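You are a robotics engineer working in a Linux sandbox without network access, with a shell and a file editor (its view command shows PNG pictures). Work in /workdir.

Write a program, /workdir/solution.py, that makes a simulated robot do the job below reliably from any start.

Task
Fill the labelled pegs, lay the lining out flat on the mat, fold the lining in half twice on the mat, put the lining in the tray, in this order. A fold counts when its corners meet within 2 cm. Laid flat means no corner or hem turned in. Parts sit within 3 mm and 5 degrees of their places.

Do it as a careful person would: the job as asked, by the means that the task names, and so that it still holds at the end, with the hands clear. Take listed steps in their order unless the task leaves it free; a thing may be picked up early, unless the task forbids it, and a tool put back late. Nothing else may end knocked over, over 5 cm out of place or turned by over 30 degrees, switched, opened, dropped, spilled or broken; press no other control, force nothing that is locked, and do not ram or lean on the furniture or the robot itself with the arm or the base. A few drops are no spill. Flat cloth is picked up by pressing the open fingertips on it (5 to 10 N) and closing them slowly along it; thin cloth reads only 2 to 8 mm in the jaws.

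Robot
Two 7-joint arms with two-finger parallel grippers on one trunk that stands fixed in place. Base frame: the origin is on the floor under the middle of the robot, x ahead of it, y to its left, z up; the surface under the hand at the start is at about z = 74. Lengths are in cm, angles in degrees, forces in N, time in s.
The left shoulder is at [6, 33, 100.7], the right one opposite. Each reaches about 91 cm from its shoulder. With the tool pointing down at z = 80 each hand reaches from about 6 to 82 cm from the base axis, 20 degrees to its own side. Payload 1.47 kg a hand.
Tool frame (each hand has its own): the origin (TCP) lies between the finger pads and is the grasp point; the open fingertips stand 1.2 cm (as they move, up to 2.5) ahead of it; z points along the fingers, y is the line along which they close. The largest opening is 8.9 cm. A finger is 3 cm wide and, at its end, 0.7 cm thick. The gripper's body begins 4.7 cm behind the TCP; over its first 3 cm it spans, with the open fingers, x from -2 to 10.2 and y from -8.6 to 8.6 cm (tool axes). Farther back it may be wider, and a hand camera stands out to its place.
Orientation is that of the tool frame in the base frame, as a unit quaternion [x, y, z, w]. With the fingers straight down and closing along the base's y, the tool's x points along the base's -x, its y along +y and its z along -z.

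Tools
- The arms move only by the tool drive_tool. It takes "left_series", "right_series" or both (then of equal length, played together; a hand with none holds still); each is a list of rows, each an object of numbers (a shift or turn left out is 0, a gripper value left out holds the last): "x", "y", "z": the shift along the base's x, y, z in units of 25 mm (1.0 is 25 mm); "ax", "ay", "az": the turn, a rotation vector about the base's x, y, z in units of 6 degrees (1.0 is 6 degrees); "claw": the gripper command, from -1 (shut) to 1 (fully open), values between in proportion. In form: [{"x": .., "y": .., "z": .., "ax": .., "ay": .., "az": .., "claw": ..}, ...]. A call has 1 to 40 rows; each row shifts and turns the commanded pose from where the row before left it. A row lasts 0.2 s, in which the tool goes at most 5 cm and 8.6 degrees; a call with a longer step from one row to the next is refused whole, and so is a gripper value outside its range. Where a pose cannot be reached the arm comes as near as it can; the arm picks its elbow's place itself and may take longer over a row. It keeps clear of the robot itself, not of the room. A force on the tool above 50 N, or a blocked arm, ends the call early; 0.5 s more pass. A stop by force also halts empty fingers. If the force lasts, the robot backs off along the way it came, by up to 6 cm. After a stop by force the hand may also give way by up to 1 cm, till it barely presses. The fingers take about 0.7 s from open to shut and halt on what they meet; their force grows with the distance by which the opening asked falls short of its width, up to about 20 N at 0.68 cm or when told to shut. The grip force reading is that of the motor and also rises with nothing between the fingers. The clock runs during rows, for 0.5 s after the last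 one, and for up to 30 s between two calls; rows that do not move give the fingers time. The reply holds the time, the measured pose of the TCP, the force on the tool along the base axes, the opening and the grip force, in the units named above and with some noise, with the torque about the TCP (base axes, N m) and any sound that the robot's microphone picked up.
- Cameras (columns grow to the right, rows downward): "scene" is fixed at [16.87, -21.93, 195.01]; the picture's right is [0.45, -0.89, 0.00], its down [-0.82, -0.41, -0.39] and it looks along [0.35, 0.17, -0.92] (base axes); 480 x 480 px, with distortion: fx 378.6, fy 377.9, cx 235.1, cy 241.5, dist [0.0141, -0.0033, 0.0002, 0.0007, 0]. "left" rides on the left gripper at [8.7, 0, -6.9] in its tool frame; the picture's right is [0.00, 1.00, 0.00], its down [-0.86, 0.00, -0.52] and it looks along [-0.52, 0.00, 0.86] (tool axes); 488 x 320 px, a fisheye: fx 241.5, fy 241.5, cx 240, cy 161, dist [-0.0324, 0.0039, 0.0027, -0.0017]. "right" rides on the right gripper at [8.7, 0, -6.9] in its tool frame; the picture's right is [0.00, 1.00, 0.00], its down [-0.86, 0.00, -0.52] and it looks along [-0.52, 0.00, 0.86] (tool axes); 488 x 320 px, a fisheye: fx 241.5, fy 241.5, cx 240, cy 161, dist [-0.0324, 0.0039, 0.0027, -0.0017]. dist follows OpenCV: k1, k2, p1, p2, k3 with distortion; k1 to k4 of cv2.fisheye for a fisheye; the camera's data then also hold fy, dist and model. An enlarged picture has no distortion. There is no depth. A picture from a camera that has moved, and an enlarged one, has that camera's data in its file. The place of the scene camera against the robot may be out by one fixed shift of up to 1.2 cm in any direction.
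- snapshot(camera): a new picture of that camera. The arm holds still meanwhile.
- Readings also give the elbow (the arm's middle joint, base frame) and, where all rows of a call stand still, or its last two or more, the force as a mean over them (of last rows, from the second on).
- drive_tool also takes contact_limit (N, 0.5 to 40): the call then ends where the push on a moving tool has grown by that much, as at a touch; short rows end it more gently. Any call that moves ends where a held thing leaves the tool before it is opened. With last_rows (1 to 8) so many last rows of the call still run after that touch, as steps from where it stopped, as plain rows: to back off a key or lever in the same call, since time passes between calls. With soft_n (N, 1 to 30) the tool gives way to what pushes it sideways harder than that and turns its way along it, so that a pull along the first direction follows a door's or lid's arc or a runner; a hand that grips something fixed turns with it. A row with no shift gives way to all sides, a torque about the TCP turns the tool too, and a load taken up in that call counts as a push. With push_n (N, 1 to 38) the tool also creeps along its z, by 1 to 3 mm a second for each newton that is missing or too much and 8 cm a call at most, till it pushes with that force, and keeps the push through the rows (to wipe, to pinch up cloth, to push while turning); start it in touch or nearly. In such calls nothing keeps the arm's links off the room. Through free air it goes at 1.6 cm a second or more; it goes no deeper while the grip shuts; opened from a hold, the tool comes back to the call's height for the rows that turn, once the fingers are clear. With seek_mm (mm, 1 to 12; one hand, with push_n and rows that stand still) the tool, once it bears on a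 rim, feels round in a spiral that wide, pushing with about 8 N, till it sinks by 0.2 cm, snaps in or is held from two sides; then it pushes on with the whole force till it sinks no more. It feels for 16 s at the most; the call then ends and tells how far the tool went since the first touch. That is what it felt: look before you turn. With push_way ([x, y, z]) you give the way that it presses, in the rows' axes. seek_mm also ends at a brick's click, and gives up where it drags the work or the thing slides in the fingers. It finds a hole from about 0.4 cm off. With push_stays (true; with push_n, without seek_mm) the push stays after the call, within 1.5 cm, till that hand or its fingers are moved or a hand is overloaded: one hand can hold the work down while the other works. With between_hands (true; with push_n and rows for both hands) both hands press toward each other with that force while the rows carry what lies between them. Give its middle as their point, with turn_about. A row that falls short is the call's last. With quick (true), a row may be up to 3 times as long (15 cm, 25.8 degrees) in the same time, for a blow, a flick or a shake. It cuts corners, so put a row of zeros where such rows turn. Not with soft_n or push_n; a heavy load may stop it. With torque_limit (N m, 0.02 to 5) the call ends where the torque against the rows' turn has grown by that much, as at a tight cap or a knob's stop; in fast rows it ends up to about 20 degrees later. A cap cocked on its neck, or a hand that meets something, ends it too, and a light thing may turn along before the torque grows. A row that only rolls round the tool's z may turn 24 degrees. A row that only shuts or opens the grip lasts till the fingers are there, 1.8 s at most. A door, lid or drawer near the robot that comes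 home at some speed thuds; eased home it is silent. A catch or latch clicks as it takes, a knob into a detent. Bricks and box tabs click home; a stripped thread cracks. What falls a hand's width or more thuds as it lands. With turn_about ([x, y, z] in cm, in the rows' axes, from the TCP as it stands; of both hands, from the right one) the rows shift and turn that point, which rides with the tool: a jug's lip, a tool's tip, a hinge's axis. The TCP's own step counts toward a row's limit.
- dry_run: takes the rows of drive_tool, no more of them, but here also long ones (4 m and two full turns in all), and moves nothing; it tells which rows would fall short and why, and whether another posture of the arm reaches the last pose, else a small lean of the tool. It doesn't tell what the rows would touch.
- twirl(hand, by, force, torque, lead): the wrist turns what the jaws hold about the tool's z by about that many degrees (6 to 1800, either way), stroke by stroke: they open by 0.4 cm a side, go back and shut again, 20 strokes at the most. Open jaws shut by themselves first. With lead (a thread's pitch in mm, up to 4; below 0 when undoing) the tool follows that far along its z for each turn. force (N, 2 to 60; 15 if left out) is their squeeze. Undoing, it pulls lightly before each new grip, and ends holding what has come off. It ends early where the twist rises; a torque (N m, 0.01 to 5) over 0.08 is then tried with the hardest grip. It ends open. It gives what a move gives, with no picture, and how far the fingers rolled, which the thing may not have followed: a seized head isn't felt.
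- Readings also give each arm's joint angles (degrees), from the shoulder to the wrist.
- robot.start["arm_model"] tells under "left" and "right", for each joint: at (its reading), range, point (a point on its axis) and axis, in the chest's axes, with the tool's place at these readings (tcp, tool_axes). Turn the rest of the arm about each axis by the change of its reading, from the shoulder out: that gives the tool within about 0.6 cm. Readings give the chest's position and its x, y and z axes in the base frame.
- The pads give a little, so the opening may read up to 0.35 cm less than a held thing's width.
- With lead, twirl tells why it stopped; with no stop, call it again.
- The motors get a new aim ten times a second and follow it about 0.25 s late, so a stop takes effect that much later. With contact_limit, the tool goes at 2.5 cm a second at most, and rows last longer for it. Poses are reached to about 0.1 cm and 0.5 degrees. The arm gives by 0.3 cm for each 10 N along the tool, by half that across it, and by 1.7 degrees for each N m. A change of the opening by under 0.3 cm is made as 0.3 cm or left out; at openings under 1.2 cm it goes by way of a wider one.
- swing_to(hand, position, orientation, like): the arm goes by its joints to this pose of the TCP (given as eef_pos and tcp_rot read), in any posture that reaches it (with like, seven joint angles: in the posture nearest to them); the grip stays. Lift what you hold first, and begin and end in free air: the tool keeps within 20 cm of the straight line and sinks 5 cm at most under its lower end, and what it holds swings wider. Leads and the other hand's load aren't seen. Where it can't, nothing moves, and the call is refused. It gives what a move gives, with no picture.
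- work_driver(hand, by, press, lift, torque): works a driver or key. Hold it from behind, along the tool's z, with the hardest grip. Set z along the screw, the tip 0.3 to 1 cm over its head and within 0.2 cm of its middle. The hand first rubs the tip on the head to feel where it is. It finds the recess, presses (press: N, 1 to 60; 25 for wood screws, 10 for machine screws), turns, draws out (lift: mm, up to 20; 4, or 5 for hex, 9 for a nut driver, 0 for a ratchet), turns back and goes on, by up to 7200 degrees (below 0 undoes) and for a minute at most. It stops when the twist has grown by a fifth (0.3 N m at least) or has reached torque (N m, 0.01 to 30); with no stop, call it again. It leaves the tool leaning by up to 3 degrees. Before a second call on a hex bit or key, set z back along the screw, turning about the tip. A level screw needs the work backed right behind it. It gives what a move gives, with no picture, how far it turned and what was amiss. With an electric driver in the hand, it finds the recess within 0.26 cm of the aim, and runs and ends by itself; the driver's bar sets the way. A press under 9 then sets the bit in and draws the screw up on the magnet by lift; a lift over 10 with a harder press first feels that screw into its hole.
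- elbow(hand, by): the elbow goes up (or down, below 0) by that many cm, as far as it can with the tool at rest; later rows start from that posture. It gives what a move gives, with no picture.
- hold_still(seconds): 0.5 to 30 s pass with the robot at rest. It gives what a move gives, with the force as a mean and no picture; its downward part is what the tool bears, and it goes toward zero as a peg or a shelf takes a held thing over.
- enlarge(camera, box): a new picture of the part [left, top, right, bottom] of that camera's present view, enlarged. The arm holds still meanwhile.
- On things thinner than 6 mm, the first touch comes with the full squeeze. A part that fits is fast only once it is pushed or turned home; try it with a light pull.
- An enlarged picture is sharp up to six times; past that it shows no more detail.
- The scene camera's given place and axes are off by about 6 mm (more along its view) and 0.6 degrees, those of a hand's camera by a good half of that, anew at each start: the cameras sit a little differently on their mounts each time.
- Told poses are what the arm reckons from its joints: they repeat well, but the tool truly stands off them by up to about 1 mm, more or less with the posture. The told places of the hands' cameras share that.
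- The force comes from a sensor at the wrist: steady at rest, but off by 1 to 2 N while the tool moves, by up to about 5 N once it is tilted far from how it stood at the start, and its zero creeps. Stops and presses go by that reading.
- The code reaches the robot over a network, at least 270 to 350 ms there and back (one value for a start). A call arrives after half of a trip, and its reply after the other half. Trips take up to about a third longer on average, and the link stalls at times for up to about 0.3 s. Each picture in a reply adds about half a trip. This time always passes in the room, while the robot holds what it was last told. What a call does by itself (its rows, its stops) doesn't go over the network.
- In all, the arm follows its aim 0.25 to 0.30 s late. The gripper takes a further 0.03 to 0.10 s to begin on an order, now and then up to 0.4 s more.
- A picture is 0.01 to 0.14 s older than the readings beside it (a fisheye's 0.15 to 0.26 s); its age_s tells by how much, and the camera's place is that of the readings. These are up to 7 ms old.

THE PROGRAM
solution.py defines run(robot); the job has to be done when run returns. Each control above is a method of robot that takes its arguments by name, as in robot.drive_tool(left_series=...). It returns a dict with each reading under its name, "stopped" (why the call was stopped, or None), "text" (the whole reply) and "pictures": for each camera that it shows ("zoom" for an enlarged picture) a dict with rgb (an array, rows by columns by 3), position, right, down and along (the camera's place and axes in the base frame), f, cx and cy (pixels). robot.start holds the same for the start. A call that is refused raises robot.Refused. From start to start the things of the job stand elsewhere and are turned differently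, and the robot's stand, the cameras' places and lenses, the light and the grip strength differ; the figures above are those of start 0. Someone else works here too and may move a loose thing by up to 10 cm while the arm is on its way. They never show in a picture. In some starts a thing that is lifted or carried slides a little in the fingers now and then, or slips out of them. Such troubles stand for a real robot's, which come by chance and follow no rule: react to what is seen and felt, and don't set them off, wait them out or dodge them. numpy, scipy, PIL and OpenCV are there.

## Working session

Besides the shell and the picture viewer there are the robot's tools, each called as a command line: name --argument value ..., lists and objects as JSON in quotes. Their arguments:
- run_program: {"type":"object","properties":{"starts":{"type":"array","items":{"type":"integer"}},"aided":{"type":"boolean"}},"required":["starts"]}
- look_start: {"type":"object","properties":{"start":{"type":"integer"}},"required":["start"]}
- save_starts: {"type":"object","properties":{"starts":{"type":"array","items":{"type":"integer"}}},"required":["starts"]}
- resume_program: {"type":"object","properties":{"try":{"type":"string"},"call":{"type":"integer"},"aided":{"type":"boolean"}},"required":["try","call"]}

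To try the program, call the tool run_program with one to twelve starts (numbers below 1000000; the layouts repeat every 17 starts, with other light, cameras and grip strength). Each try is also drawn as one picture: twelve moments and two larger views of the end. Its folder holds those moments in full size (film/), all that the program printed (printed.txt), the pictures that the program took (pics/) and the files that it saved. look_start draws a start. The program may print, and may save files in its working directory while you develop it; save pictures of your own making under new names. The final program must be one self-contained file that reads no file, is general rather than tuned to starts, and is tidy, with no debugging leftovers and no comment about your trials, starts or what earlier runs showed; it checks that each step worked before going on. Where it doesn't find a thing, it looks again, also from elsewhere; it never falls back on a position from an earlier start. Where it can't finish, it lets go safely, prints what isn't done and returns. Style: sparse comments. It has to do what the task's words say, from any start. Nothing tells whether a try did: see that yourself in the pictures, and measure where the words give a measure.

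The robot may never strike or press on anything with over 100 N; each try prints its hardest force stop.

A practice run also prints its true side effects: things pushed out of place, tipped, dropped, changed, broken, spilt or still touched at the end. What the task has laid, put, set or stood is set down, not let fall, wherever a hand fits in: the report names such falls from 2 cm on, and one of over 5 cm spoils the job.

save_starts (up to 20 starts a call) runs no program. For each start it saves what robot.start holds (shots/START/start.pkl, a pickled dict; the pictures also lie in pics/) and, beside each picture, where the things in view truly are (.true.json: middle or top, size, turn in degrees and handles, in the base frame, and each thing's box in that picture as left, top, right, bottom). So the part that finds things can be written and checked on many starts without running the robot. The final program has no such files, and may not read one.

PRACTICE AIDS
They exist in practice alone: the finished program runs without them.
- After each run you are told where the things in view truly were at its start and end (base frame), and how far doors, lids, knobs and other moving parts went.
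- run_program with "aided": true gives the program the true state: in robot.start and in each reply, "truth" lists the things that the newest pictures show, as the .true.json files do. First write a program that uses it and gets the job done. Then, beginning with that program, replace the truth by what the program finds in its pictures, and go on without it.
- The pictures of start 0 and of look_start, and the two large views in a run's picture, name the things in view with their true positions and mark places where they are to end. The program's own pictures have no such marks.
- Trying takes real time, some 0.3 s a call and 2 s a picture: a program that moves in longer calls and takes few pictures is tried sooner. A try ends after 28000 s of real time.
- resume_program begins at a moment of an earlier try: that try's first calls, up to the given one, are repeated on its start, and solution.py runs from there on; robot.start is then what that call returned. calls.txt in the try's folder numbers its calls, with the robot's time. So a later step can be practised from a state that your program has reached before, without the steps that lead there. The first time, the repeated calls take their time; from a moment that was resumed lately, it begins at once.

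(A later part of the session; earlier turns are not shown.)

```bash
cd /workdir/dev; cat p5_spread.py
```

```text
# ---------------------------------------------------------------- handling the lining

LONG, SHORT = 39.6, 32.4
TOUCH, BRINK = TABLE + 2.4, 22.0
TENT, ALONG, INSIDE = 4.2, 4.3, 1.6
TIP = 2.3
SPREAD, CURLED, ROUNDS = 0.65, 0.45, 80


def find_board(arms, edge=np.inf):
    """The middle of the board's right end, and the way to its left end, which may overhang the table's edge."""
    for view in (REST["left"], pose([40, 38], 104, 20, [-16, 0])):
        picture = look_from(arms, "left", view)
        plan = Plan(picture, under(picture), 26, TABLE + 0.8, 0.2)
        plan.near &= (plan.grid[..., 0] > 23) & (plan.grid[..., 1] < edge - 1.5)
        for points in plan.blobs("wood", 90):
            middle, yaw, long, short = box_round(points)
            yaw = 90 + wrap(yaw - 90, 180)
            if long < 27 and (long > 21 or points[:, 1].max() > edge - 2) and abs(short - 7.5) < 1.5:
                return middle - long / 2 * heading(yaw), yaw
    raise Failed("the board is not in view")


def slide_board(arms, board, goal):
    """Take the board by its long edges and slide it to this place of its right end and this yaw."""
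    grasp, release = (pose(end + 8 * heading(yaw), TABLE + 1.75, yaw) for end, yaw in (board, goal))
    arms.move("left", raised(grasp, 8), raised(grasp, 2), width=FULL_OPEN)
    arms.move("left", grasp, step=0.5, contact_limit=4)
    if arms.at("left")[2] < grasp[2] + 0.45:
        arms.grip({"left": 6.8}, 3)
        arms.move("left", raised(release, 0.2), step=1.5)
        arms.grip({"left": FULL_OPEN}, 2)
    arms.lift(["left"], 9)


def move_board(arms, goal, edge=np.inf):
    for _ in range(4):
        board = find_board(arms, edge)
        log('board', board, goal)
        if length(board[0] - goal[0]) < 2 and abs(board[1] - goal[1]) < 6:
            return
        slide_board(arms, board, goal)
    raise Failed("the board does not slide to its place")


def in_reach(hand, p):
    """This pose, with the fingers leaning outwards as far as the reach calls for."""
    way = unit(p[:2] - SHOULDER[hand][:2])
    leans = (p + np.r_[0, 0, 0, 0, angle * way] for angle in range(0, 50, 5))
    return next((q for q in leans if spare_reach(hand, q) > 2.5), p)


def tips_at(xy, z, way, lean, side=1):
    """The pose with the fingertips at this point, closing along `way` and leaning along it."""
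    p = pose(xy, z, bearing(way) + 90 * side, lean * way)
    p[:3] -= TIP * axes_of(p)[:, 2]
    return p


def look_down(arms, hand, xy, z, turned=False):
    """A picture from a camera straight over this place, with the hand as usual or turned half round."""
    mid = middle_yaw(hand, xy)
    yaw = 180.0 * SIDE[hand] if turned else float(np.clip(360 * round(mid / 360), mid - 168, mid + 168))
    view = pose(xy + 6.5 * heading(yaw), z, yaw, -16 * heading(yaw))
    arms.go({hand: view, **parked(arms, [hand])}, widths={hand: FULL_OPEN})
    return arms.snap(hand)


def see(arms, hand, xy, z=112, turned=False):
    return Outline(look_down(arms, hand, np.asarray(xy), z, turned))


def closer(arms, hand, outline):
    """The same outline from an enlarged picture, if that holds all of it."""
    if not outline.seen.all():
        return outline
    low, high = outline.pixels.min(0) - 14, outline.pixels.max(0) + 14
    sharper = Outline(arms.snap(hand, [int(v) for v in np.clip(np.r_[low, high], 0, [487, 319, 487, 319])]))
    return sharper if sharper.seen.all() else outline


def survey(arms, home):
    untwist(arms)
    for hand, shift in (("right", [0, 0]), ("left", [5, 30]), ("right", [0, -34])):
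        picture = look_down(arms, hand, home + shift, 112)
        if lining_mask(picture["image"]).any():
            break
    outline = Outline(picture)
    if length(outline.middle - home) > 14 or not outline.seen.all():
        xy = np.clip(outline.middle, [36, -42], [52, 36])
        hand = "left" if xy[1] > 0 else "right"
        outline = see(arms, hand, xy, 104 if xy[0] > 44 else 112)
    return closer(arms, hand, outline)


def claw_rows(start, end, count, shift=(0, 0)):
    return [dict(claw=claw_of(width), x=shift[0] / count / 2.5, y=shift[1] / count / 2.5)
            for width in np.linspace(start, end, count + 1)[1:]]


def land(arms, spots, width):
    """Bring the fingertips to just over these spots."""
    high = {hand: in_reach(hand, raised(spot, np.clip(arms.at(hand)[2] - spot[2], 3, 14))) for hand, spot in spots.items()}
    if any(not arms.is_at(hand, rest) for hand, rest in parked(arms, spots).items()):
        arms.go(parked(arms, spots))
    arms.go(high, {hand: raised(spot, 2.5) for hand, spot in spots.items()}, widths=dict.fromkeys(spots, width))
    if not all(arms.is_at(hand, raised(spot, 2.5)) for hand, spot in spots.items()):
        raise Failed("the lining is out of reach")
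    arms.go({hand: raised(spot, 0.5) for hand, spot in spots.items()}, step=0.5, contact_limit=8)


def check_hold(arms):
    if any(arms.width(hand) < 0.08 for hand in arms.holding):
        raise Failed("the lining is not in the fingers")


def pinch(arms, spots, push=8, width=TENT):
    """Raise a pleat under each hand; the hands close in as far as the pleats shorten the lining between them."""
    land(arms, spots, width)
    series = {}
    for hand, spot in spots.items():
        jaws, towards = heading(spot[3] + 90), unit(spots.get(OTHER[hand], spot)[:2] - spot[:2])
        series[hand] = [{}] * 3 + claw_rows(width, 0, 5, (jaws @ towards) * jaws * width / 2) + [{}]
    arms.play(series, push_n=push)
    arms.lift(spots, 3, step=1.5)
    rep(arms, 'pinched', spots)
    check_hold(arms)


def unpinch(arms, outward, lean=0.0):
    """Lay the short ends outwards, then open the fingers on the mat, which pulls the pleats out."""
    stops, series = [{}, {}, {}], {}
    for hand, out in outward.items():
        here = arms.at(hand)
        for stop, (back, z, tilt) in zip(stops, [(0, 5, lean), (3, 0.9, lean), (2.5, 0.6, 0)]):
            stop[hand] = pose(here[:2] - back * out, TOUCH + z, here[3], tilt * out)
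        series[hand] = [{}] * 4 + claw_rows(0.3, TENT + 0.4, 7, 4.8 * out) + [{}]
        del arms.holding[hand]
    arms.go(*stops, step=1.2)
    rep(arms, 'touched', outward)
    arms.play(series, push_n=5)
    arms.lift(outward, 7)
    rep(arms, 'released', [])


def tip_ways(arms, hands):
    """For each of these hands, the way along its jaws on which the tip of its corner lies."""
    jaws = {hand: heading(arms.at(hand)[3] + 90) for hand in hands}
    return {hand: -way * np.sign(way @ heading(arms.at(hand)[3] - arms.holding[hand])) for hand, way in jaws.items()}


def bear(arms, *stops, step=3.0):
    """Move hands that hold the lining."""
    stops = [{hand: in_reach(hand, p) for hand, p in stop.items()} for stop in stops]
    arms.go(*stops, step=step)
    check_hold(arms)
    if any(length(arms.at(hand)[:3] - p[:3]) > 3 for hand, p in stops[-1].items()):
        raise Failed("the lining cannot be carried there")


def put_down(arms, home):
    """Lower whatever part of the lining the hands hold to the mat and let go of it."""
    hands = list(arms.holding)
    arms.holding.clear()
    if hands:
        low = {hand: pose(np.clip(arms.at(hand)[:2], home - [12, 17], home + [12, 42]), TOUCH + 3, arms.at(hand)[3])
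               for hand in hands}
        arms.go(low, step=3)
        arms.grip(dict.fromkeys(hands, TENT))
    arms.go({hand: raised(arms.at(hand), max(0.0, 90 - arms.at(hand)[2])) for hand in HANDS})


# ---------------------------------------------------------------- laying the lining flat

def at_corner(arms, hand, corner, towards, facing):
    """The pose that pinches one hem near the corner, such that the hand can turn the corner to `facing`."""
    u, v = sorted(corner["sides"], key=lambda side: -side @ towards)
    xy = corner["tip"] + ALONG * u + INSIDE * unit(v - (v @ u) * u)
    turn = wrap(facing - bearing(corner["inward"]))
    yaw = min(yaw_choices(hand, xy, bearing(u) + 90, span=186), key=lambda y: abs(y + turn - 80 * SIDE[hand]))
    yaw = float(np.clip(yaw, middle_yaw(hand, xy) - 172, middle_yaw(hand, xy) + 172))
    arms.holding[hand] = yaw + turn - facing
    return pose(xy, TOUCH, yaw)


def flaw(corner):
    """How unlike a plain, flat corner of the lining this one is."""
    runs = min(max(corner["runs"]), 7) + min(*corner["runs"], 5)
    return abs(corner["angle"] - 88) + 100 * corner["crooked"] + 4 * (12 - runs)


def better_side(corner, outline):
    """The corner's straighter side, or the one that seems the longer where both are straight."""
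    if min(corner["runs"]) < 9:
        return corner["sides"][int(np.argmax(corner["runs"]))]
    return max(corner["sides"], key=lambda side: ((outline.points - corner["tip"]) @ side).max())


def is_free(arms, hand, xy):
    """Whether this hand can get at this place, clear of the table's edge, the leaflet and the other hand."""
    return (xy[0] > BRINK + 2.5 and (xy[0] < FAR_LIMIT - 2 or xy[1] > 27) and reaches(hand, pose(xy, TOUCH + 3), 2)
            and length(xy - arms.at(OTHER[hand])[:2]) > 20 * (OTHER[hand] in arms.holding))


def free_corners(arms, hand, home, outline):
    return [corner for corner in outline.corners()
            if corner["tip"][1] > home[1] - 23 and is_free(arms, hand, corner["tip"] + 3 * corner["inward"])]


def abreast(arms, middle, gap, z, splay=0):
    """The hands side by side; the held corners face each other, turned away from the robot by `splay`."""
    return {hand: pose(middle + [0, SIDE[hand] * gap / 2], z, arms.holding[hand] - SIDE[hand] * (90 - splay))
            for hand in HANDS}


def tauten(arms, middle, z, splay=0):
    """Lift the lining, draw the hands apart until it is taut and return their distance."""
    gap = length(arms.at("left")[:3] - arms.at("right")[:3]) - 1.5
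    bear(arms, {hand: raised(arms.at(hand), 6) for hand in HANDS}, abreast(arms, middle, gap, z, splay))
    apart = abreast(arms, middle, 50, z, splay)
    arms.go({hand: np.r_[apart[hand][:4], arms.at(hand)[4:]] for hand in HANDS}, step=0.5, contact_limit=3)
    check_hold(arms)
    rep(arms, 'taut')
    return length(arms.at("left")[:3] - arms.at("right")[:3]) - 0.5


def lay_by_hem(arms, home, gap, drop):
    """Let the lining hang from the hem between the hands, draw it out towards the robot and let go."""
    top = TOUCH + drop - INSIDE

    def stop(x, z):
        return abreast(arms, home + [x, 0], gap, z, 45)

    bear(arms, stop(15, top + 2))
    bear(arms, stop(13, top - 1), stop(1, (top + TOUCH) / 2), stop(-9, TOUCH + 6), stop(-12, TOUCH + 5), step=2.5)
    unpinch(arms, tip_ways(arms, HANDS))


def trail(arms, home):
    """Let the lining hang from the left hand and lay it down as a rope."""
    here, yaw = arms.at("left"), arms.holding["left"] - 90
    bear(arms, {"left": pose(here[:2] * 0.6 + [17, 10], 106, here[3] * 0.6 + yaw * 0.4)},
         {"left": pose([43, 12], 127, yaw, [12, -8])}, {"left": pose(home + [2, -10], 126, yaw, [18, -28])}, step=4)
    bear(arms, {"left": pose(home + [3, 18], 103, yaw, [5, -5])}, {"left": pose(home + [3, 42], 82, yaw)}, step=3.5)


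def fetch(arms, home, outline):
    """Lift the lining by its middle, which undoes folds, and lower it on the free part of the mat."""
    tray, hand = find_tray(arms), "left" if outline.middle[1] > home[1] else "right"
    grid = outline.middle + np.mgrid[-20:21:2, -20:21:2].reshape(2, -1).T
    spots = [xy for xy in grid if outline.depth(xy) > 2 and is_free(arms, hand, xy)
             and tray.level(xy + 3.5 * SQUARE).max() < DECK]
    if not spots:
        raise Failed("the lining is out of reach")
    spot = pose(max(spots, key=outline.depth), TOUCH, 90 * SIDE[hand])
    arms.holding[hand] = 0
    pinch(arms, {hand: spot})
    bear(arms, {hand: raised(spot, 24)}, {hand: pose(home + [0, 10], TOUCH + 16, spot[3])})
    put_down(arms, home)


def open_out(arms, home, outline, missed):
    """From any state: the rope's tail is a corner, and the stretched diagonal lays the next corner bare."""
    corners = [corner for corner in free_corners(arms, "left", home, outline)
               if all(length(corner["tip"] - tip) > 2.5 for tip in missed)]
    if not corners or outline.area > 0.88 * np.prod(box_round(outline.points)[2:]):
        return fetch(arms, home, outline)
    corner = min(corners, key=lambda c: flaw(c) + c["tip"][0] / 3)
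    log('corner', short(corner), round(flaw(corner)))
    missed.append(corner["tip"])
    pinch(arms, {"left": at_corner(arms, "left", corner, better_side(corner, outline), -90)})
    missed.clear()
    trail(arms, home)
    rep(arms, 'trailed', ['left'])
    held, corners = arms.at("left")[:2], free_corners(arms, "right", home, see(arms, "right", home + [2, 2], 104))
    if not corners:
        raise Failed("the lining's tail is out of reach")
    corner = max(corners, key=lambda c: length(c["tip"] - held) - flaw(c) / 8)
    log('tail', short(corner), round(flaw(corner)))
    pinch(arms, {"right": at_corner(arms, "right", corner, corner["sides"][int(np.argmax(corner["runs"]))], 90)})
    gap = tauten(arms, home + [-10, 6], 104)
    for _ in range(2):
        log('gap', round(gap, 1))
        middle = home + [0, gap / 2 - 16]
        bear(arms, abreast(arms, middle + [-12, 0], gap, 104), abreast(arms, middle + [9, 0], gap, 82),
             abreast(arms, middle + [13, 0], gap, TOUCH + 4), step=2.5)
        unpinch(arms, tip_ways(arms, ["left"]))
        held, outline = arms.at("right")[:2], see(arms, "left", home + [0, 12], 104)
        corners = [c for c in free_corners(arms, "left", home, outline)
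                   if 24 < length(c["tip"] - held) < 40 and c["tip"][0] < held[0] - 10]
        for c in corners: log('  ', short(c), round(flaw(c)), round(length(c['tip'] - held), 1))
        rep(arms, 'triangle', []); log('area', round(outline.area / LONG / SHORT, 2))
        if not corners or outline.area > SPREAD * LONG * SHORT:
            return unpinch(arms, tip_ways(arms, ["right"]))
        corner = min(corners, key=lambda c: flaw(c) - length(c["tip"] - held))
        pinch(arms, {"left": at_corner(arms, "left", corner, held - corner["tip"], -45)})
        gap = tauten(arms, home + [4, 2], 104, 45)
        if gap < LONG - 3:
            break
    log('hem gap', round(gap, 1))
    lay_by_hem(arms, home, gap, SHORT if length(corner["tip"] - held) > SHORT - 1 else LONG)


def sides_of(corners):
    return np.linalg.norm(corners - np.roll(corners, -1, 0), axis=1)


def is_plain(corner):
    return corner["blunt"] < 0.8 and abs(corner["angle"] - 90) < 13 and corner["crooked"] < 0.15


class Sheet:
    """How a spread lining differs from a flat one. Its corners run counter-clockwise from the near right one."""

    def __init__(self, outline):
        self.outline = outline
        self.slant = bearing(outline.axes[0])
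        indices = outline.outermost()
        corners = [outline.corner(index, 2.6, 7) for index in indices]
        self.points = outline.points[indices]
        self.plain = np.array([is_plain(corner) for corner in corners])
        boxed = [(outline.stretch(index, -12, 12) @ outline.axes.T * signs).max(0) * signs @ outline.axes
                 for index, signs in zip(indices, SQUARE)]
        self.tips = np.where(self.plain[:, None], [corner["tip"] for corner in corners], boxed)
        sides = sides_of(self.tips)
        deep, wide = sides[[0, 2]].max() - SHORT, sides[[1, 3]].max() - SHORT
        self.lengthwise = deep > 1.8 > wide
        self.seems_lengthwise = wide < 1.8 and (deep > 1.8 or abs(wide) < abs(deep))
        scale = np.clip(np.max(sides / [SHORT, LONG, SHORT, LONG]), 0.98, 1.02)
        self.lack = [SHORT, LONG, SHORT, LONG] - sides / scale
        self.share = outline.area / (LONG * SHORT * scale ** 2)
        skew = length(self.tips[2] - self.tips[0]) - length(self.tips[3] - self.tips[1])
        dent = -min(outline.depth(xy) for a, b in zip(self.tips, np.roll(self.tips, 1, 0)) for xy in np.linspace(a, b, 12)[2:-2])
        self.full = self.lack.max() < 1.1 and self.share > 0.95 and abs(skew) < 2.2 and dent < 0.9
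        log('  share', round(self.share, 3), 'lack', self.lack, 'skew', round(skew, 1), 'hem', round(dent, 1), 'spread',
            [f"{'+' if p else '-'}{c['blunt']:.1f}/{c['angle']:.0f}/{c['crooked']:.2f}" for c, p in zip(corners, self.plain)], round(self.slant))

    def inside(self, k, along, deep):
        """The place so far from this corner along its near or far hem, and so far inside that hem."""
        return self.tips[k] + along * unit(self.tips[3 - k] - self.tips[k]) + deep * unit(self.tips[k ^ 1] - self.tips[k])

    def comb_spots(self):
        """Two places along the far hem for the hands to take, if it is long enough."""
        spots = {}
        for hand, k in (("left", 2), ("right", 1)):
            places = [self.inside(k, along, 4.9) for along in range(4, 12)]
            spots[hand] = next((xy for xy in places if self.outline.depth(xy) > 3.2), places[-1])
        return spots if length(spots["left"] - spots["right"]) > 21 and spots["left"][0] > BRINK + 10 else None


def comb(arms, home, sheet):
    """Take the lining by a pleat along its far hem and draw it up over the table's edge."""
    yaw = bearing(sheet.tips[2] - sheet.tips[1])
    arms.holding = dict.fromkeys(HANDS, 0)
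    pinch(arms, {hand: pose(xy, TOUCH, yaw + 180 * SIDE[hand]) for hand, xy in sheet.comb_spots().items()})
    gap = length(arms.at("left")[:2] - arms.at("right")[:2])

    def stop(x, z, lean=0):
        return {hand: pose([x, home[1] + SIDE[hand] * gap / 2], z, 90 + 180 * SIDE[hand], [-lean, 0]) for hand in HANDS}

    top = 112 if sheet.seems_lengthwise else 106
    bear(arms, {hand: raised(arms.at(hand), 12) for hand in HANDS}, stop(36, top), stop(BRINK - 2.4, top, 15))
    rep(arms, 'hang')
    bear(arms, stop(BRINK - 2.4, 90, 15))
    rep(arms, 'low'); log(*[arms.reading[h + k] for h in HANDS for k in ('_elbow', '_joint angles')])
    bear(arms, stop(28, 86, 15), stop(40, 83), stop(home[0] + SHORT / 2 - 7, TOUCH + 5), step=2)
    rep(arms, 'drawn')
    unpinch(arms, dict.fromkeys(HANDS, heading(0)), 25)


def drag(arms, first, *stops, width=0, push=4):
    """Press on the lining with the fingertips at the first stop and slide it along through the others."""
    land(arms, first, width)
    level = [{hand: np.r_[p[:2], arms.at(hand)[2], p[3:]] for hand, p in stop.items()} for stop in stops]
    arms.play({hand: [{}] * 8 + rows + [{}] for hand, rows in arms.rows(level, 1.2, 5.5).items()}, push_n=push)
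    rep(arms, 'dragged', first)
    arms.lift(first, 6)


def flanking(left, right):
    return {"left": pose(left, TOUCH, 90), "right": pose(right, TOUCH, -90)}


def turn(arms, home, sheet, by):
    """Press near two opposite corners and turn the lining by this angle, clear of the leaflet and the tray."""
    outline, first = sheet.outline, 90 - by / 2
    line = outline.middle + np.outer(np.linspace(-19, 19, 77), heading(first))
    line = [xy for xy in line if outline.depth(xy) > 2.2 and xy[0] > BRINK + 2.5]
    if len(line) < 50:
        raise Failed("the lining is too narrow to be turned")
    middle, radius = (line[0] + line[-1]) / 2, length(line[-1] - line[0]) / 2
    path = [(middle, 0)]
    for angle in np.linspace(0, by, 10):
        x, y = ((outline.points - middle) @ [heading(angle), heading(angle + 90)]).T
        ahead = min(home[0] - (x.min() + x.max()) / 2, FAR_LIMIT - 1.5 - x.max())
        path.append(([max(ahead, BRINK + 2.5 + radius * abs(heading(first + angle)[0])),
                      home[1] + max(-(y.min() + y.max()) / 2, -22.5 - y.min())], angle))
    log('turn', round(radius, 1), middle, round(by))
    drag(arms, *({hand: pose(centre + SIDE[hand] * radius * heading(first + angle), TOUCH,
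                             first + angle - 90 + 90 * SIDE[hand]) for hand in HANDS} for centre, angle in path))


def stretch(arms, home, sheet):
    """Press on the two corners that lie too close together by the most, and draw them to their places."""
    corners, wanted = sheet.tips, home + SQUARE * [SHORT / 2, LONG / 2]
    pairs = [pair for pair in ((2, 0), (3, 1), (2, 1), (3, 0)) if corners[pair, 0].min() > BRINK + 0.6] or [(2, 1)]
    pair = max(pairs, key=lambda p: length(wanted[p[0]] - wanted[p[1]]) - length(corners[p[0]] - corners[p[1]]))
    spots = [sheet.inside(k, 2.2, 1.3) + sheet.points[k] - corners[k] for k in pair]
    shifts = [wanted[k] - corners[k] + 0.4 * unit(wanted[k] - wanted[other]) for k, other in (pair, pair[::-1])]
    log('pair', pair)
    drag(arms, *(flanking(*np.maximum(xy, [BRINK + 2.4, -np.inf])) for xy in (spots, np.add(spots, shifts))))


def widen(arms, home, sheet):
    """Press near both ends of the far hem and draw them apart, which pulls its pleats out."""
    ends = sheet.points[[2, 1]]
    spots = ends + [sheet.inside(k, 2.5, 2.5) - sheet.tips[k] for k in (2, 1)]
    apart = spots - ends + [ends[:, 0].mean(), home[1]] + np.outer([1, -1], [0, SHORT / 2 + 0.5])
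    drag(arms, *({"left": pose(left, TOUCH, 10), "right": pose(right, TOUCH, -20)} for left, right in (spots, apart)))


def wipe(arms, home, sheet):
    """Slide the near hem over the table's edge and draw it back, which opens corners that are turned under."""
    near = np.array([sheet.inside(k, 6, 12) for k in (3, 0)])
    far = np.array([sheet.inside(k, 4, 3) for k in (2, 1)])
    shift = np.array([BRINK + 2.5, home[1]]) - [near[:, 0].min(), near[:, 1].mean()]
    drag(arms, flanking(*near), flanking(*(near + shift)))
    drag(arms, flanking(*(far + shift)), flanking(*(far - far.mean(0) + home + [SHORT / 2 - 3, 0])))


def yaw_across(hand, tip, way):
    """The yaw at which the jaws close along this way, with the camera towards the middle of the mat."""
    return min(yaw_choices(hand, tip, bearing(way) + 90, span=176), key=lambda y: abs(tip[0] - 9 * heading(y)[0] - 40))


def brush(arms, sheet, k):
    """Brush outwards just over this corner, which opens a flap, while the other hand holds the lining down."""
    hand, tip, way = "right" if k < 2 else "left", sheet.tips[k], unit(SQUARE[k] @ sheet.outline.axes)
    yaw = yaw_across(hand, tip, way)

    def stop(back):
        p = tips_at(tip - back * way, TABLE, way, 10)
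        return np.r_[p[:3], yaw, p[4:]]

    anchor = tip - 33 * way
    land(arms, {hand: stop(2 * abs(sheet.outline.depth(tip)) + 3.5),
                OTHER[hand]: pose(anchor, TOUCH, min(yaw_choices(OTHER[hand], anchor, yaw), key=abs))}, 0)
    arms.play({OTHER[hand]: [{}] * 8}, push_n=4, push_stays=True)
    arms.move(hand, raised(stop(0.5), 0.45), raised(stop(-1.5), 0.35), step=0.6)
    rep(arms, 'brushed')
    arms.lift(HANDS, 6)


def uncurl(arms, hand, corner, inset, squeeze):
    """Stroke a corner that curls up flat, and bend it the other way with a small pleat that is opened again."""
    tip, way = corner["meet"], corner["inward"]
    yaw = yaw_across(hand, tip, way)
    land(arms, {hand: pose(tip + 6 * way, TOUCH, yaw)}, 2.5)
    arms.move(hand, pose(tip + inset * way, TOUCH + 0.4, yaw), step=0.6)
    rep(arms, 'stroked', [hand])
    arms.play({hand: [{}] * 7 + claw_rows(2.5, 2.5 - squeeze, 2) + [{}] * 5}, push_n=6)
    arms.play({hand: claw_rows(2.5 - squeeze, 3, 3) + [{}] * 2}, push_n=6)
    arms.lift([hand], 5)
    rep(arms, 'uncurled', [hand])


def settle_corners(arms, sheet):
    """Look at each corner from straight above, where one that curls up looks blunt, and uncurl it."""
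    for k in (0, 1, 3, 2):
        hand = "right" if k < 2 else "left"
        for attempt in ((2.35, 0.9), (2.1, 1.2), (2.7, 1.2), None):
            outline = see(arms, hand, sheet.tips[k], 93, k in (1, 2))
            corner = outline.corner(np.linalg.norm(outline.points - sheet.tips[k], axis=1).argmin(), 2.6, 7)
            rep(arms, 'CLOSE', []); log('  close', k, f"{corner['blunt']:.2f}/{corner['angle']:.0f}/{corner['crooked']:.2f}", corner['meet'], attempt)
            if attempt is None or not CURLED < corner["blunt"] < 2:
                break
            uncurl(arms, hand, corner, *attempt)
        sheet.plain[k] = is_plain(corner)


def remedy(sheet, done):
    """The next step, given the steps that were done since the lining was last opened out."""
    marks = [k for k, step in enumerate(done) if step in ("comb", "wipe", "turn")]
    last, recent = (done[marks[-1]], done[marks[-1]:]) if marks else (None, done)
    nearly, may_comb = sheet.share > 0.9, sheet.comb_spots() is not None
    if sheet.share < SPREAD - 0.08 * bool(marks) or len(done) > 26 or done.count("trouble") > 2:
        return "open"
    if abs(sheet.slant) > 22 and "align" not in recent:
        return "align"
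    if "comb" not in done and not nearly and "stretch" not in done:
        may_widen = 20 < length(sheet.points[2] - sheet.points[1]) < SHORT - 1 and "widen" not in recent
        return "comb" if may_comb else "widen" if may_widen else "turn" if len(marks) < 3 else "open"
    if sheet.lengthwise or (sheet.seems_lengthwise and last != "turn"):
        return "turn"
    if done[-2:] == ["turn", "turn"] and sheet.share < 0.8 and may_comb:
        return "comb"
    if not sheet.full and recent.count("stretch") < (4 if nearly else 3):
        return "stretch"
    if nearly and not sheet.plain[[0, 3]].all() and last != "wipe":
        return "wipe"
    for k in np.flatnonzero(~sheet.plain):
        if nearly and k not in recent:
            return k
    return "comb" if last == "turn" and may_comb and sheet.plain[[1, 2]].any() else "turn"


def lay_flat(arms, home):
    done, missed = [], []
    for _ in range(ROUNDS):
        try:
            outline = survey(arms, home)
            rep(arms, 'LOOK', [])
            sheet = Sheet(outline)
            if sheet.full and sheet.plain.all():
                settle_corners(arms, sheet)
                if sheet.plain.all():
                    return
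            step = remedy(sheet, done)
            log('STEP', step, [arms.reading[h + '_joint angles'] for h in HANDS])
            done = [] if step == "open" else done + [step]
            if step == "open":
                open_out(arms, home, outline, missed)
            elif step == "align":
                turn(arms, home, sheet, -sheet.slant)
            elif step == "turn":
                turn(arms, home, sheet, max(-96, -90 - sheet.slant))
            elif step in range(4):
                brush(arms, sheet, step)
            else:
                dict(comb=comb, stretch=stretch, widen=widen, wipe=wipe)[step](arms, home, sheet)
        except Failed as trouble:
            log('TROUBLE', trouble)
            done.append("trouble")
            put_down(arms, home)
    raise Failed("the lining does not lie flat")
```

```bash
cd /workdir/dev; cat p6_fold.py p7_run.py
```

```text
# ---------------------------------------------------------------- folding the lining

LANE, RIM, OVERHANG, BITE = 45.0, 2.0, 2.6, 2.0
WITHIN_REACH = -14.0
ASIDE = pose([38, -62], 104, -60)


def find_edge(arms, home):
    """The y of the table's left edge, which lies a rim's width beyond the mat."""
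    found = []
    for turned in (False, True):
        picture = look_down(arms, "left", np.array([LANE, home[1] + 49]), 100, turned)
        plan = Plan(picture, picture["position"][:2], 16, TABLE, 0.1)
        green = ndimage.binary_opening(plan.masks["green"], iterations=3)
        found.append(np.median(np.where(green, plan.grid[..., 1], -np.inf).max(1)[100:220]))
    log('edge', found)
    return np.mean(found) + RIM


def both_views(arms, hand, xy, z):
    """The outline in two opposite views, whose mean cancels the camera's errors."""
    untwist(arms)
    return [see(arms, hand, xy, z, turned) for turned in (False, True)]


def corners_in(views):
    return np.mean([outline.points[outline.outermost()] for outline in views], axis=0)


def measure(arms, hand, xy, z=112):
    return corners_in(both_views(arms, hand, xy, z))


def fold_first(arms, home):
    """Pinch a crest along the middle, lift it until both halves hang free and draw them out on the mat."""
    corners = measure(arms, "right", home)
    log('flat', str(corners).replace('\n', ''), sides_of(corners)); truth(arms, 'FLAT')
    right, left = corners[:2].mean(0), corners[2:].mean(0)
    way = unit(left - right)
    arms.holding = dict.fromkeys(HANDS, 0)
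    pinch(arms, {"left": pose(left - 3 * way, TOUCH, bearing(way) + 180),
                 "right": pose(right + 3 * way, TOUCH, bearing(way) - 180)})
    gap, free = length(arms.at("left")[:2] - arms.at("right")[:2]), TABLE + 0.7 + SHORT / 2

    def stop(x, z, lean=0.0):
        return {hand: pose(home + [x, SIDE[hand] * gap / 2], z, 90 + 180 * SIDE[hand], [-lean, 0]) for hand in HANDS}

    bear(arms, {hand: raised(arms.at(hand), 8) for hand in HANDS}, stop(-12.5, free + 2), step=2.5)
    bear(arms, stop(-7, free - 0.7), stop(-0.5, free - 5.2, 14), stop(7, TABLE + 6, 35), stop(9.5, TABLE + 3.9, 35), step=2)
    arms.grip(dict.fromkeys(HANDS, 3))
    arms.holding.clear()
    arms.go(stop(12, TABLE + 8, 35), stop(9.5, TABLE + 14), step=2)
    truth(arms, 'FOLD1')


def slide(arms, *stops):
    """Press on the folded lining with the open left hand and slide it through these places and yaws."""
    drag(arms, *({"left": pose(xy, TOUCH, yaw)} for xy, yaw in stops), width=7, push=5)


def long_way(corners):
    return unit(corners[2:].mean(0) - corners[:2].mean(0))


def roll_flat(arms, end, way):
    """Draw a fold that stands too thick back from the table's edge and roll it flat; return its new place."""
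    slide(arms, (end - 9 * way, 180), (end - 16 * way, 180))
    slide(arms, (end - 8 * way, 270), (end - 11 * way, 270))
    truth(arms, 'ROLLED')
    return end - 10 * way


def take_end(arms, corners, edge, size, layers, offset=0.0):
    """Slide the folded lining until its left end overhangs the table's edge and take that end by its faces.

    Returns a function that gives the hand's stop for a run towards the other end, a height and a lean.
    """
    def stop(run, z, lean, aside=0.0):
        return {"left": tips_at(end - (BITE + run) * way + (offset + aside) * left_of(way), TABLE + z, way, lean)}

    end, way = corners[2:].mean(0), long_way(corners)
    for _ in range(5):
        start = end - (OVERHANG + 6.5) * way
        slide(arms, (start, bearing(way) + 90), ([LANE, min(start[1] + 6, edge - 6.5)], 180), ([LANE, edge - 6.5], 180))
        corners = measure(arms, "left", [LANE, edge + OVERHANG - size + 4], 106)
        way = long_way(corners)
        end = corners[:2].mean(0) + size * way
        log('piece', str(corners).replace('\n', ''), sides_of(corners), 'end', end); truth(arms, 'SLIDE')
        if abs(end[1] - edge - OVERHANG) > 0.7 or abs(bearing(way) - 90) > 4:
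            continue
        arms.go(stop(-5, 10, -30), stop(-5, 0, -75), widths={"left": 4.4})
        arms.go(stop(-2.5, -0.4, -75), stop(0, -0.1, -75), step=0.6, contact_limit=4)
        arms.grip({"left": 0}, 4)
        rep(arms, 'faces', ['left'])
        thickness = arms.width("left")
        if 0.1 * layers < thickness < 1:
            arms.holding = {"left": 0}
            return stop
        arms.grip({"left": 4.4})
        arms.go(stop(-5, 0, -75), stop(-5, 10, -30))
        if thickness >= 1:
            end = roll_flat(arms, end, way)
    raise Failed("the end of the folded lining cannot be taken")


def check_piece(corners, size):
    """Layers that do not meet make the folded lining wider, longer or askew."""
    excess = sides_of(corners) - [SHORT / 2, size, SHORT / 2, size]
    skew = length(corners[2] - corners[0]) - length(corners[3] - corners[1])
    log('CHECK', excess, round(skew, 1))
    if abs(excess).max() > 2.2:
        raise Failed("the corners of the folded lining do not meet")
    return corners


def check_strip(views):
    """Where the two halves do not lie on each other, the strip's width is not half the lining's."""
    widths = np.mean([outline.spans(0) * LONG / outline.spans(1).mean() for outline in views], axis=0)
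    log('WIDTHS', np.round(widths, 2).tolist())
    if abs(widths - SHORT / 2 - 0.15).max() > 0.65:
        raise Failed("the first fold is not in the middle")
    return check_piece(corners_in(views), LONG)


def fold_second(arms, home, edge):
    """Carry the strip's left end over onto its right end, held nearer to the loose corners, which would droop."""
    stop = take_end(arms, check_strip(both_views(arms, "left", home + [0, 6], 108)), edge, LONG, 2, 1.8)
    half = LONG / 2 - BITE + 0.1
    bear(arms, stop(1, 4, -55), stop(half / 2, half / 2 + 1.5, -25), stop(half, half - 0.5, 0), step=2)
    rep(arms, 'upright', ['left'])
    bear(arms, stop(1.5 * half, half / 2 + 1.5, 25), stop(2 * half - 1.8, 4.5, 42, 0.15), step=2)
    bear(arms, stop(2 * half, 1.5, 45, 0.15), step=1)
    rep(arms, 'down', ['left'])
    arms.grip({"left": 1.6})
    arms.holding.clear()
    arms.go(stop(2 * half + 3.5, 3.5, 45, 0.15), stop(2 * half + 3.5, 12, 20), step=1.5)
    truth(arms, 'FOLD2')


# ---------------------------------------------------------------- putting the lining in the tray

def push_tray(arms, goal):
    """Push the tray sideways to this place with the open right hand."""
    for _ in range(7):
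        tray = find_tray(arms)
        log('tray at', tray.middle, round(tray.yaw, 1), 'goal', goal, [(t['middle'], t.get('turn')) for t in arms.reading.get('truth', []) if t['name'] == 'tray' and 'middle' in t])
        if abs(tray.middle[1] - goal[1]) < 1.5:
            return tray
        side = np.sign(goal[1] - tray.middle[1])
        start, end, clear = (pose(middle + [2.7, -side * (14 + gap)], TABLE + 2.2, -180 - 90 * side)
                             for middle, gap in ((tray.middle, 2.5), (goal, 0), (goal, 1.5)))
        arms.move("right", raised(start, 14), raised(start, 4), width=FULL_OPEN)
        arms.move("right", start, step=0.5, contact_limit=4)
        if arms.is_at("right", start):
            arms.move("right", end, clear, step=0.5, contact_limit=30)
        rep(arms, 'pushed', ['right'])
        arms.lift(["right"], 14)
    raise Failed("the tray does not slide")


def lay_in_well(arms, at_edge, tray):
    """Let the lining hang by its second fold, draw its loose end over the tray's wall and lay it in the well."""
    def stop(y, z, lean):
        return {"left": tips_at(tray.place(-3.9, y), TABLE + z, tray.axes[1], lean)}

    free = LONG / 2 - BITE
    bear(arms, at_edge(1, 4, -55), at_edge(5, 13, -25), {**at_edge(13, free + 3, 0), "right": ASIDE}, step=2)
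    rep(arms, 'hung', ['left'])
    bear(arms, stop(20, free + 7, 0), stop(-17.5, free + 7, -25), stop(-17.5, free + 1.4, -20), step=2.5)
    rep(arms, 'outside', ['left'])
    bear(arms, stop(-9, free + 0.6, -20), stop(-5, free - 1.6, -20), stop(0, free - 6, -22), step=1.5)
    rep(arms, 'trailing', ['left'])
    bear(arms, stop(5.3, 6, -35), stop(8.2, 2, -35), step=1.2)
    rep(arms, 'laid', ['left'])
    arms.grip({"left": 2})
    arms.holding.clear()
    arms.go(stop(9.9, 5.5, -35), stop(11, 14, -10), step=1.5)
    truth(arms, 'LAID')


def put_in_tray(arms, home, edge, place):
    """Bring the tray within the left hand's reach, lay the lining in it and push it back to its place."""
    corners = check_piece(measure(arms, "left", [LANE, edge - 27], 100), LONG / 2)
    try:
        tray = push_tray(arms, np.array([place[0] - 1.5, WITHIN_REACH]))
        lay_in_well(arms, take_end(arms, corners, edge, LONG / 2, 4), tray)
    finally:
        put_down(arms, home)
        tray = push_tray(arms, place)
    corners = measure(arms, "right", tray.well, 100)
    truth(arms, 'TRAY'); log('in well', str((corners - tray.well) @ tray.axes.T).replace('\n', ''))
    if (abs((check_piece(corners, LONG / 2) - tray.well) @ tray.axes.T) > [11.2, 12.5]).any():
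        raise Failed("the lining is not in the tray")


# ---------------------------------------------------------------- the job

def stow_lining(arms, home, place, to_do):
    """Lay the lining flat, fold it twice and put it in the tray; where a step fails, begin anew."""
    steps = list(to_do)
    for tries_left in reversed(range(5)):
        to_do[:] = steps
        lay_flat(arms, home)
        to_do.pop(0)
        try:
            edge = find_edge(arms, home)
            fold_first(arms, home)
            fold_second(arms, home, edge)
            to_do.pop(0)
            put_in_tray(arms, home, edge, place)
            to_do.pop(0)
            return
        except Failed as trouble:
            log('ANEW', trouble)
            if not tries_left:
                raise
            put_down(arms, home)


def run(robot):
    arms = Arms(robot)
    to_do = ["fill the pegs", "lay the lining flat", "fold it twice", "put it in the tray"]
    try:
        place = fill_pegs(arms).middle
        home = np.array([40.0, place[1] + 36.5])
        to_do.pop(0)
        board, rim = find_board(arms), home[1] + 51.5
        try:
            move_board(arms, (np.array([min(board[0][0], 29.5), max(board[0][1], home[1] + 30)]), 90), rim)
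            log('CLOTH', arms.reading['time_s'])
            stow_lining(arms, home, place, to_do)
        finally:
            put_down(arms, home)
            to_do.append("put the board back")
            move_board(arms, board, rim)
            to_do.pop()
        if find_tray(arms).pegs:
            to_do.append("fill the pegs")
    except Failed as trouble:
        log('FAILED', trouble)
        print("Stopped:", trouble)
        let_go(arms)
    arms.go(REST)
    if to_do:
        print("Not done:", "; ".join(to_do))
```

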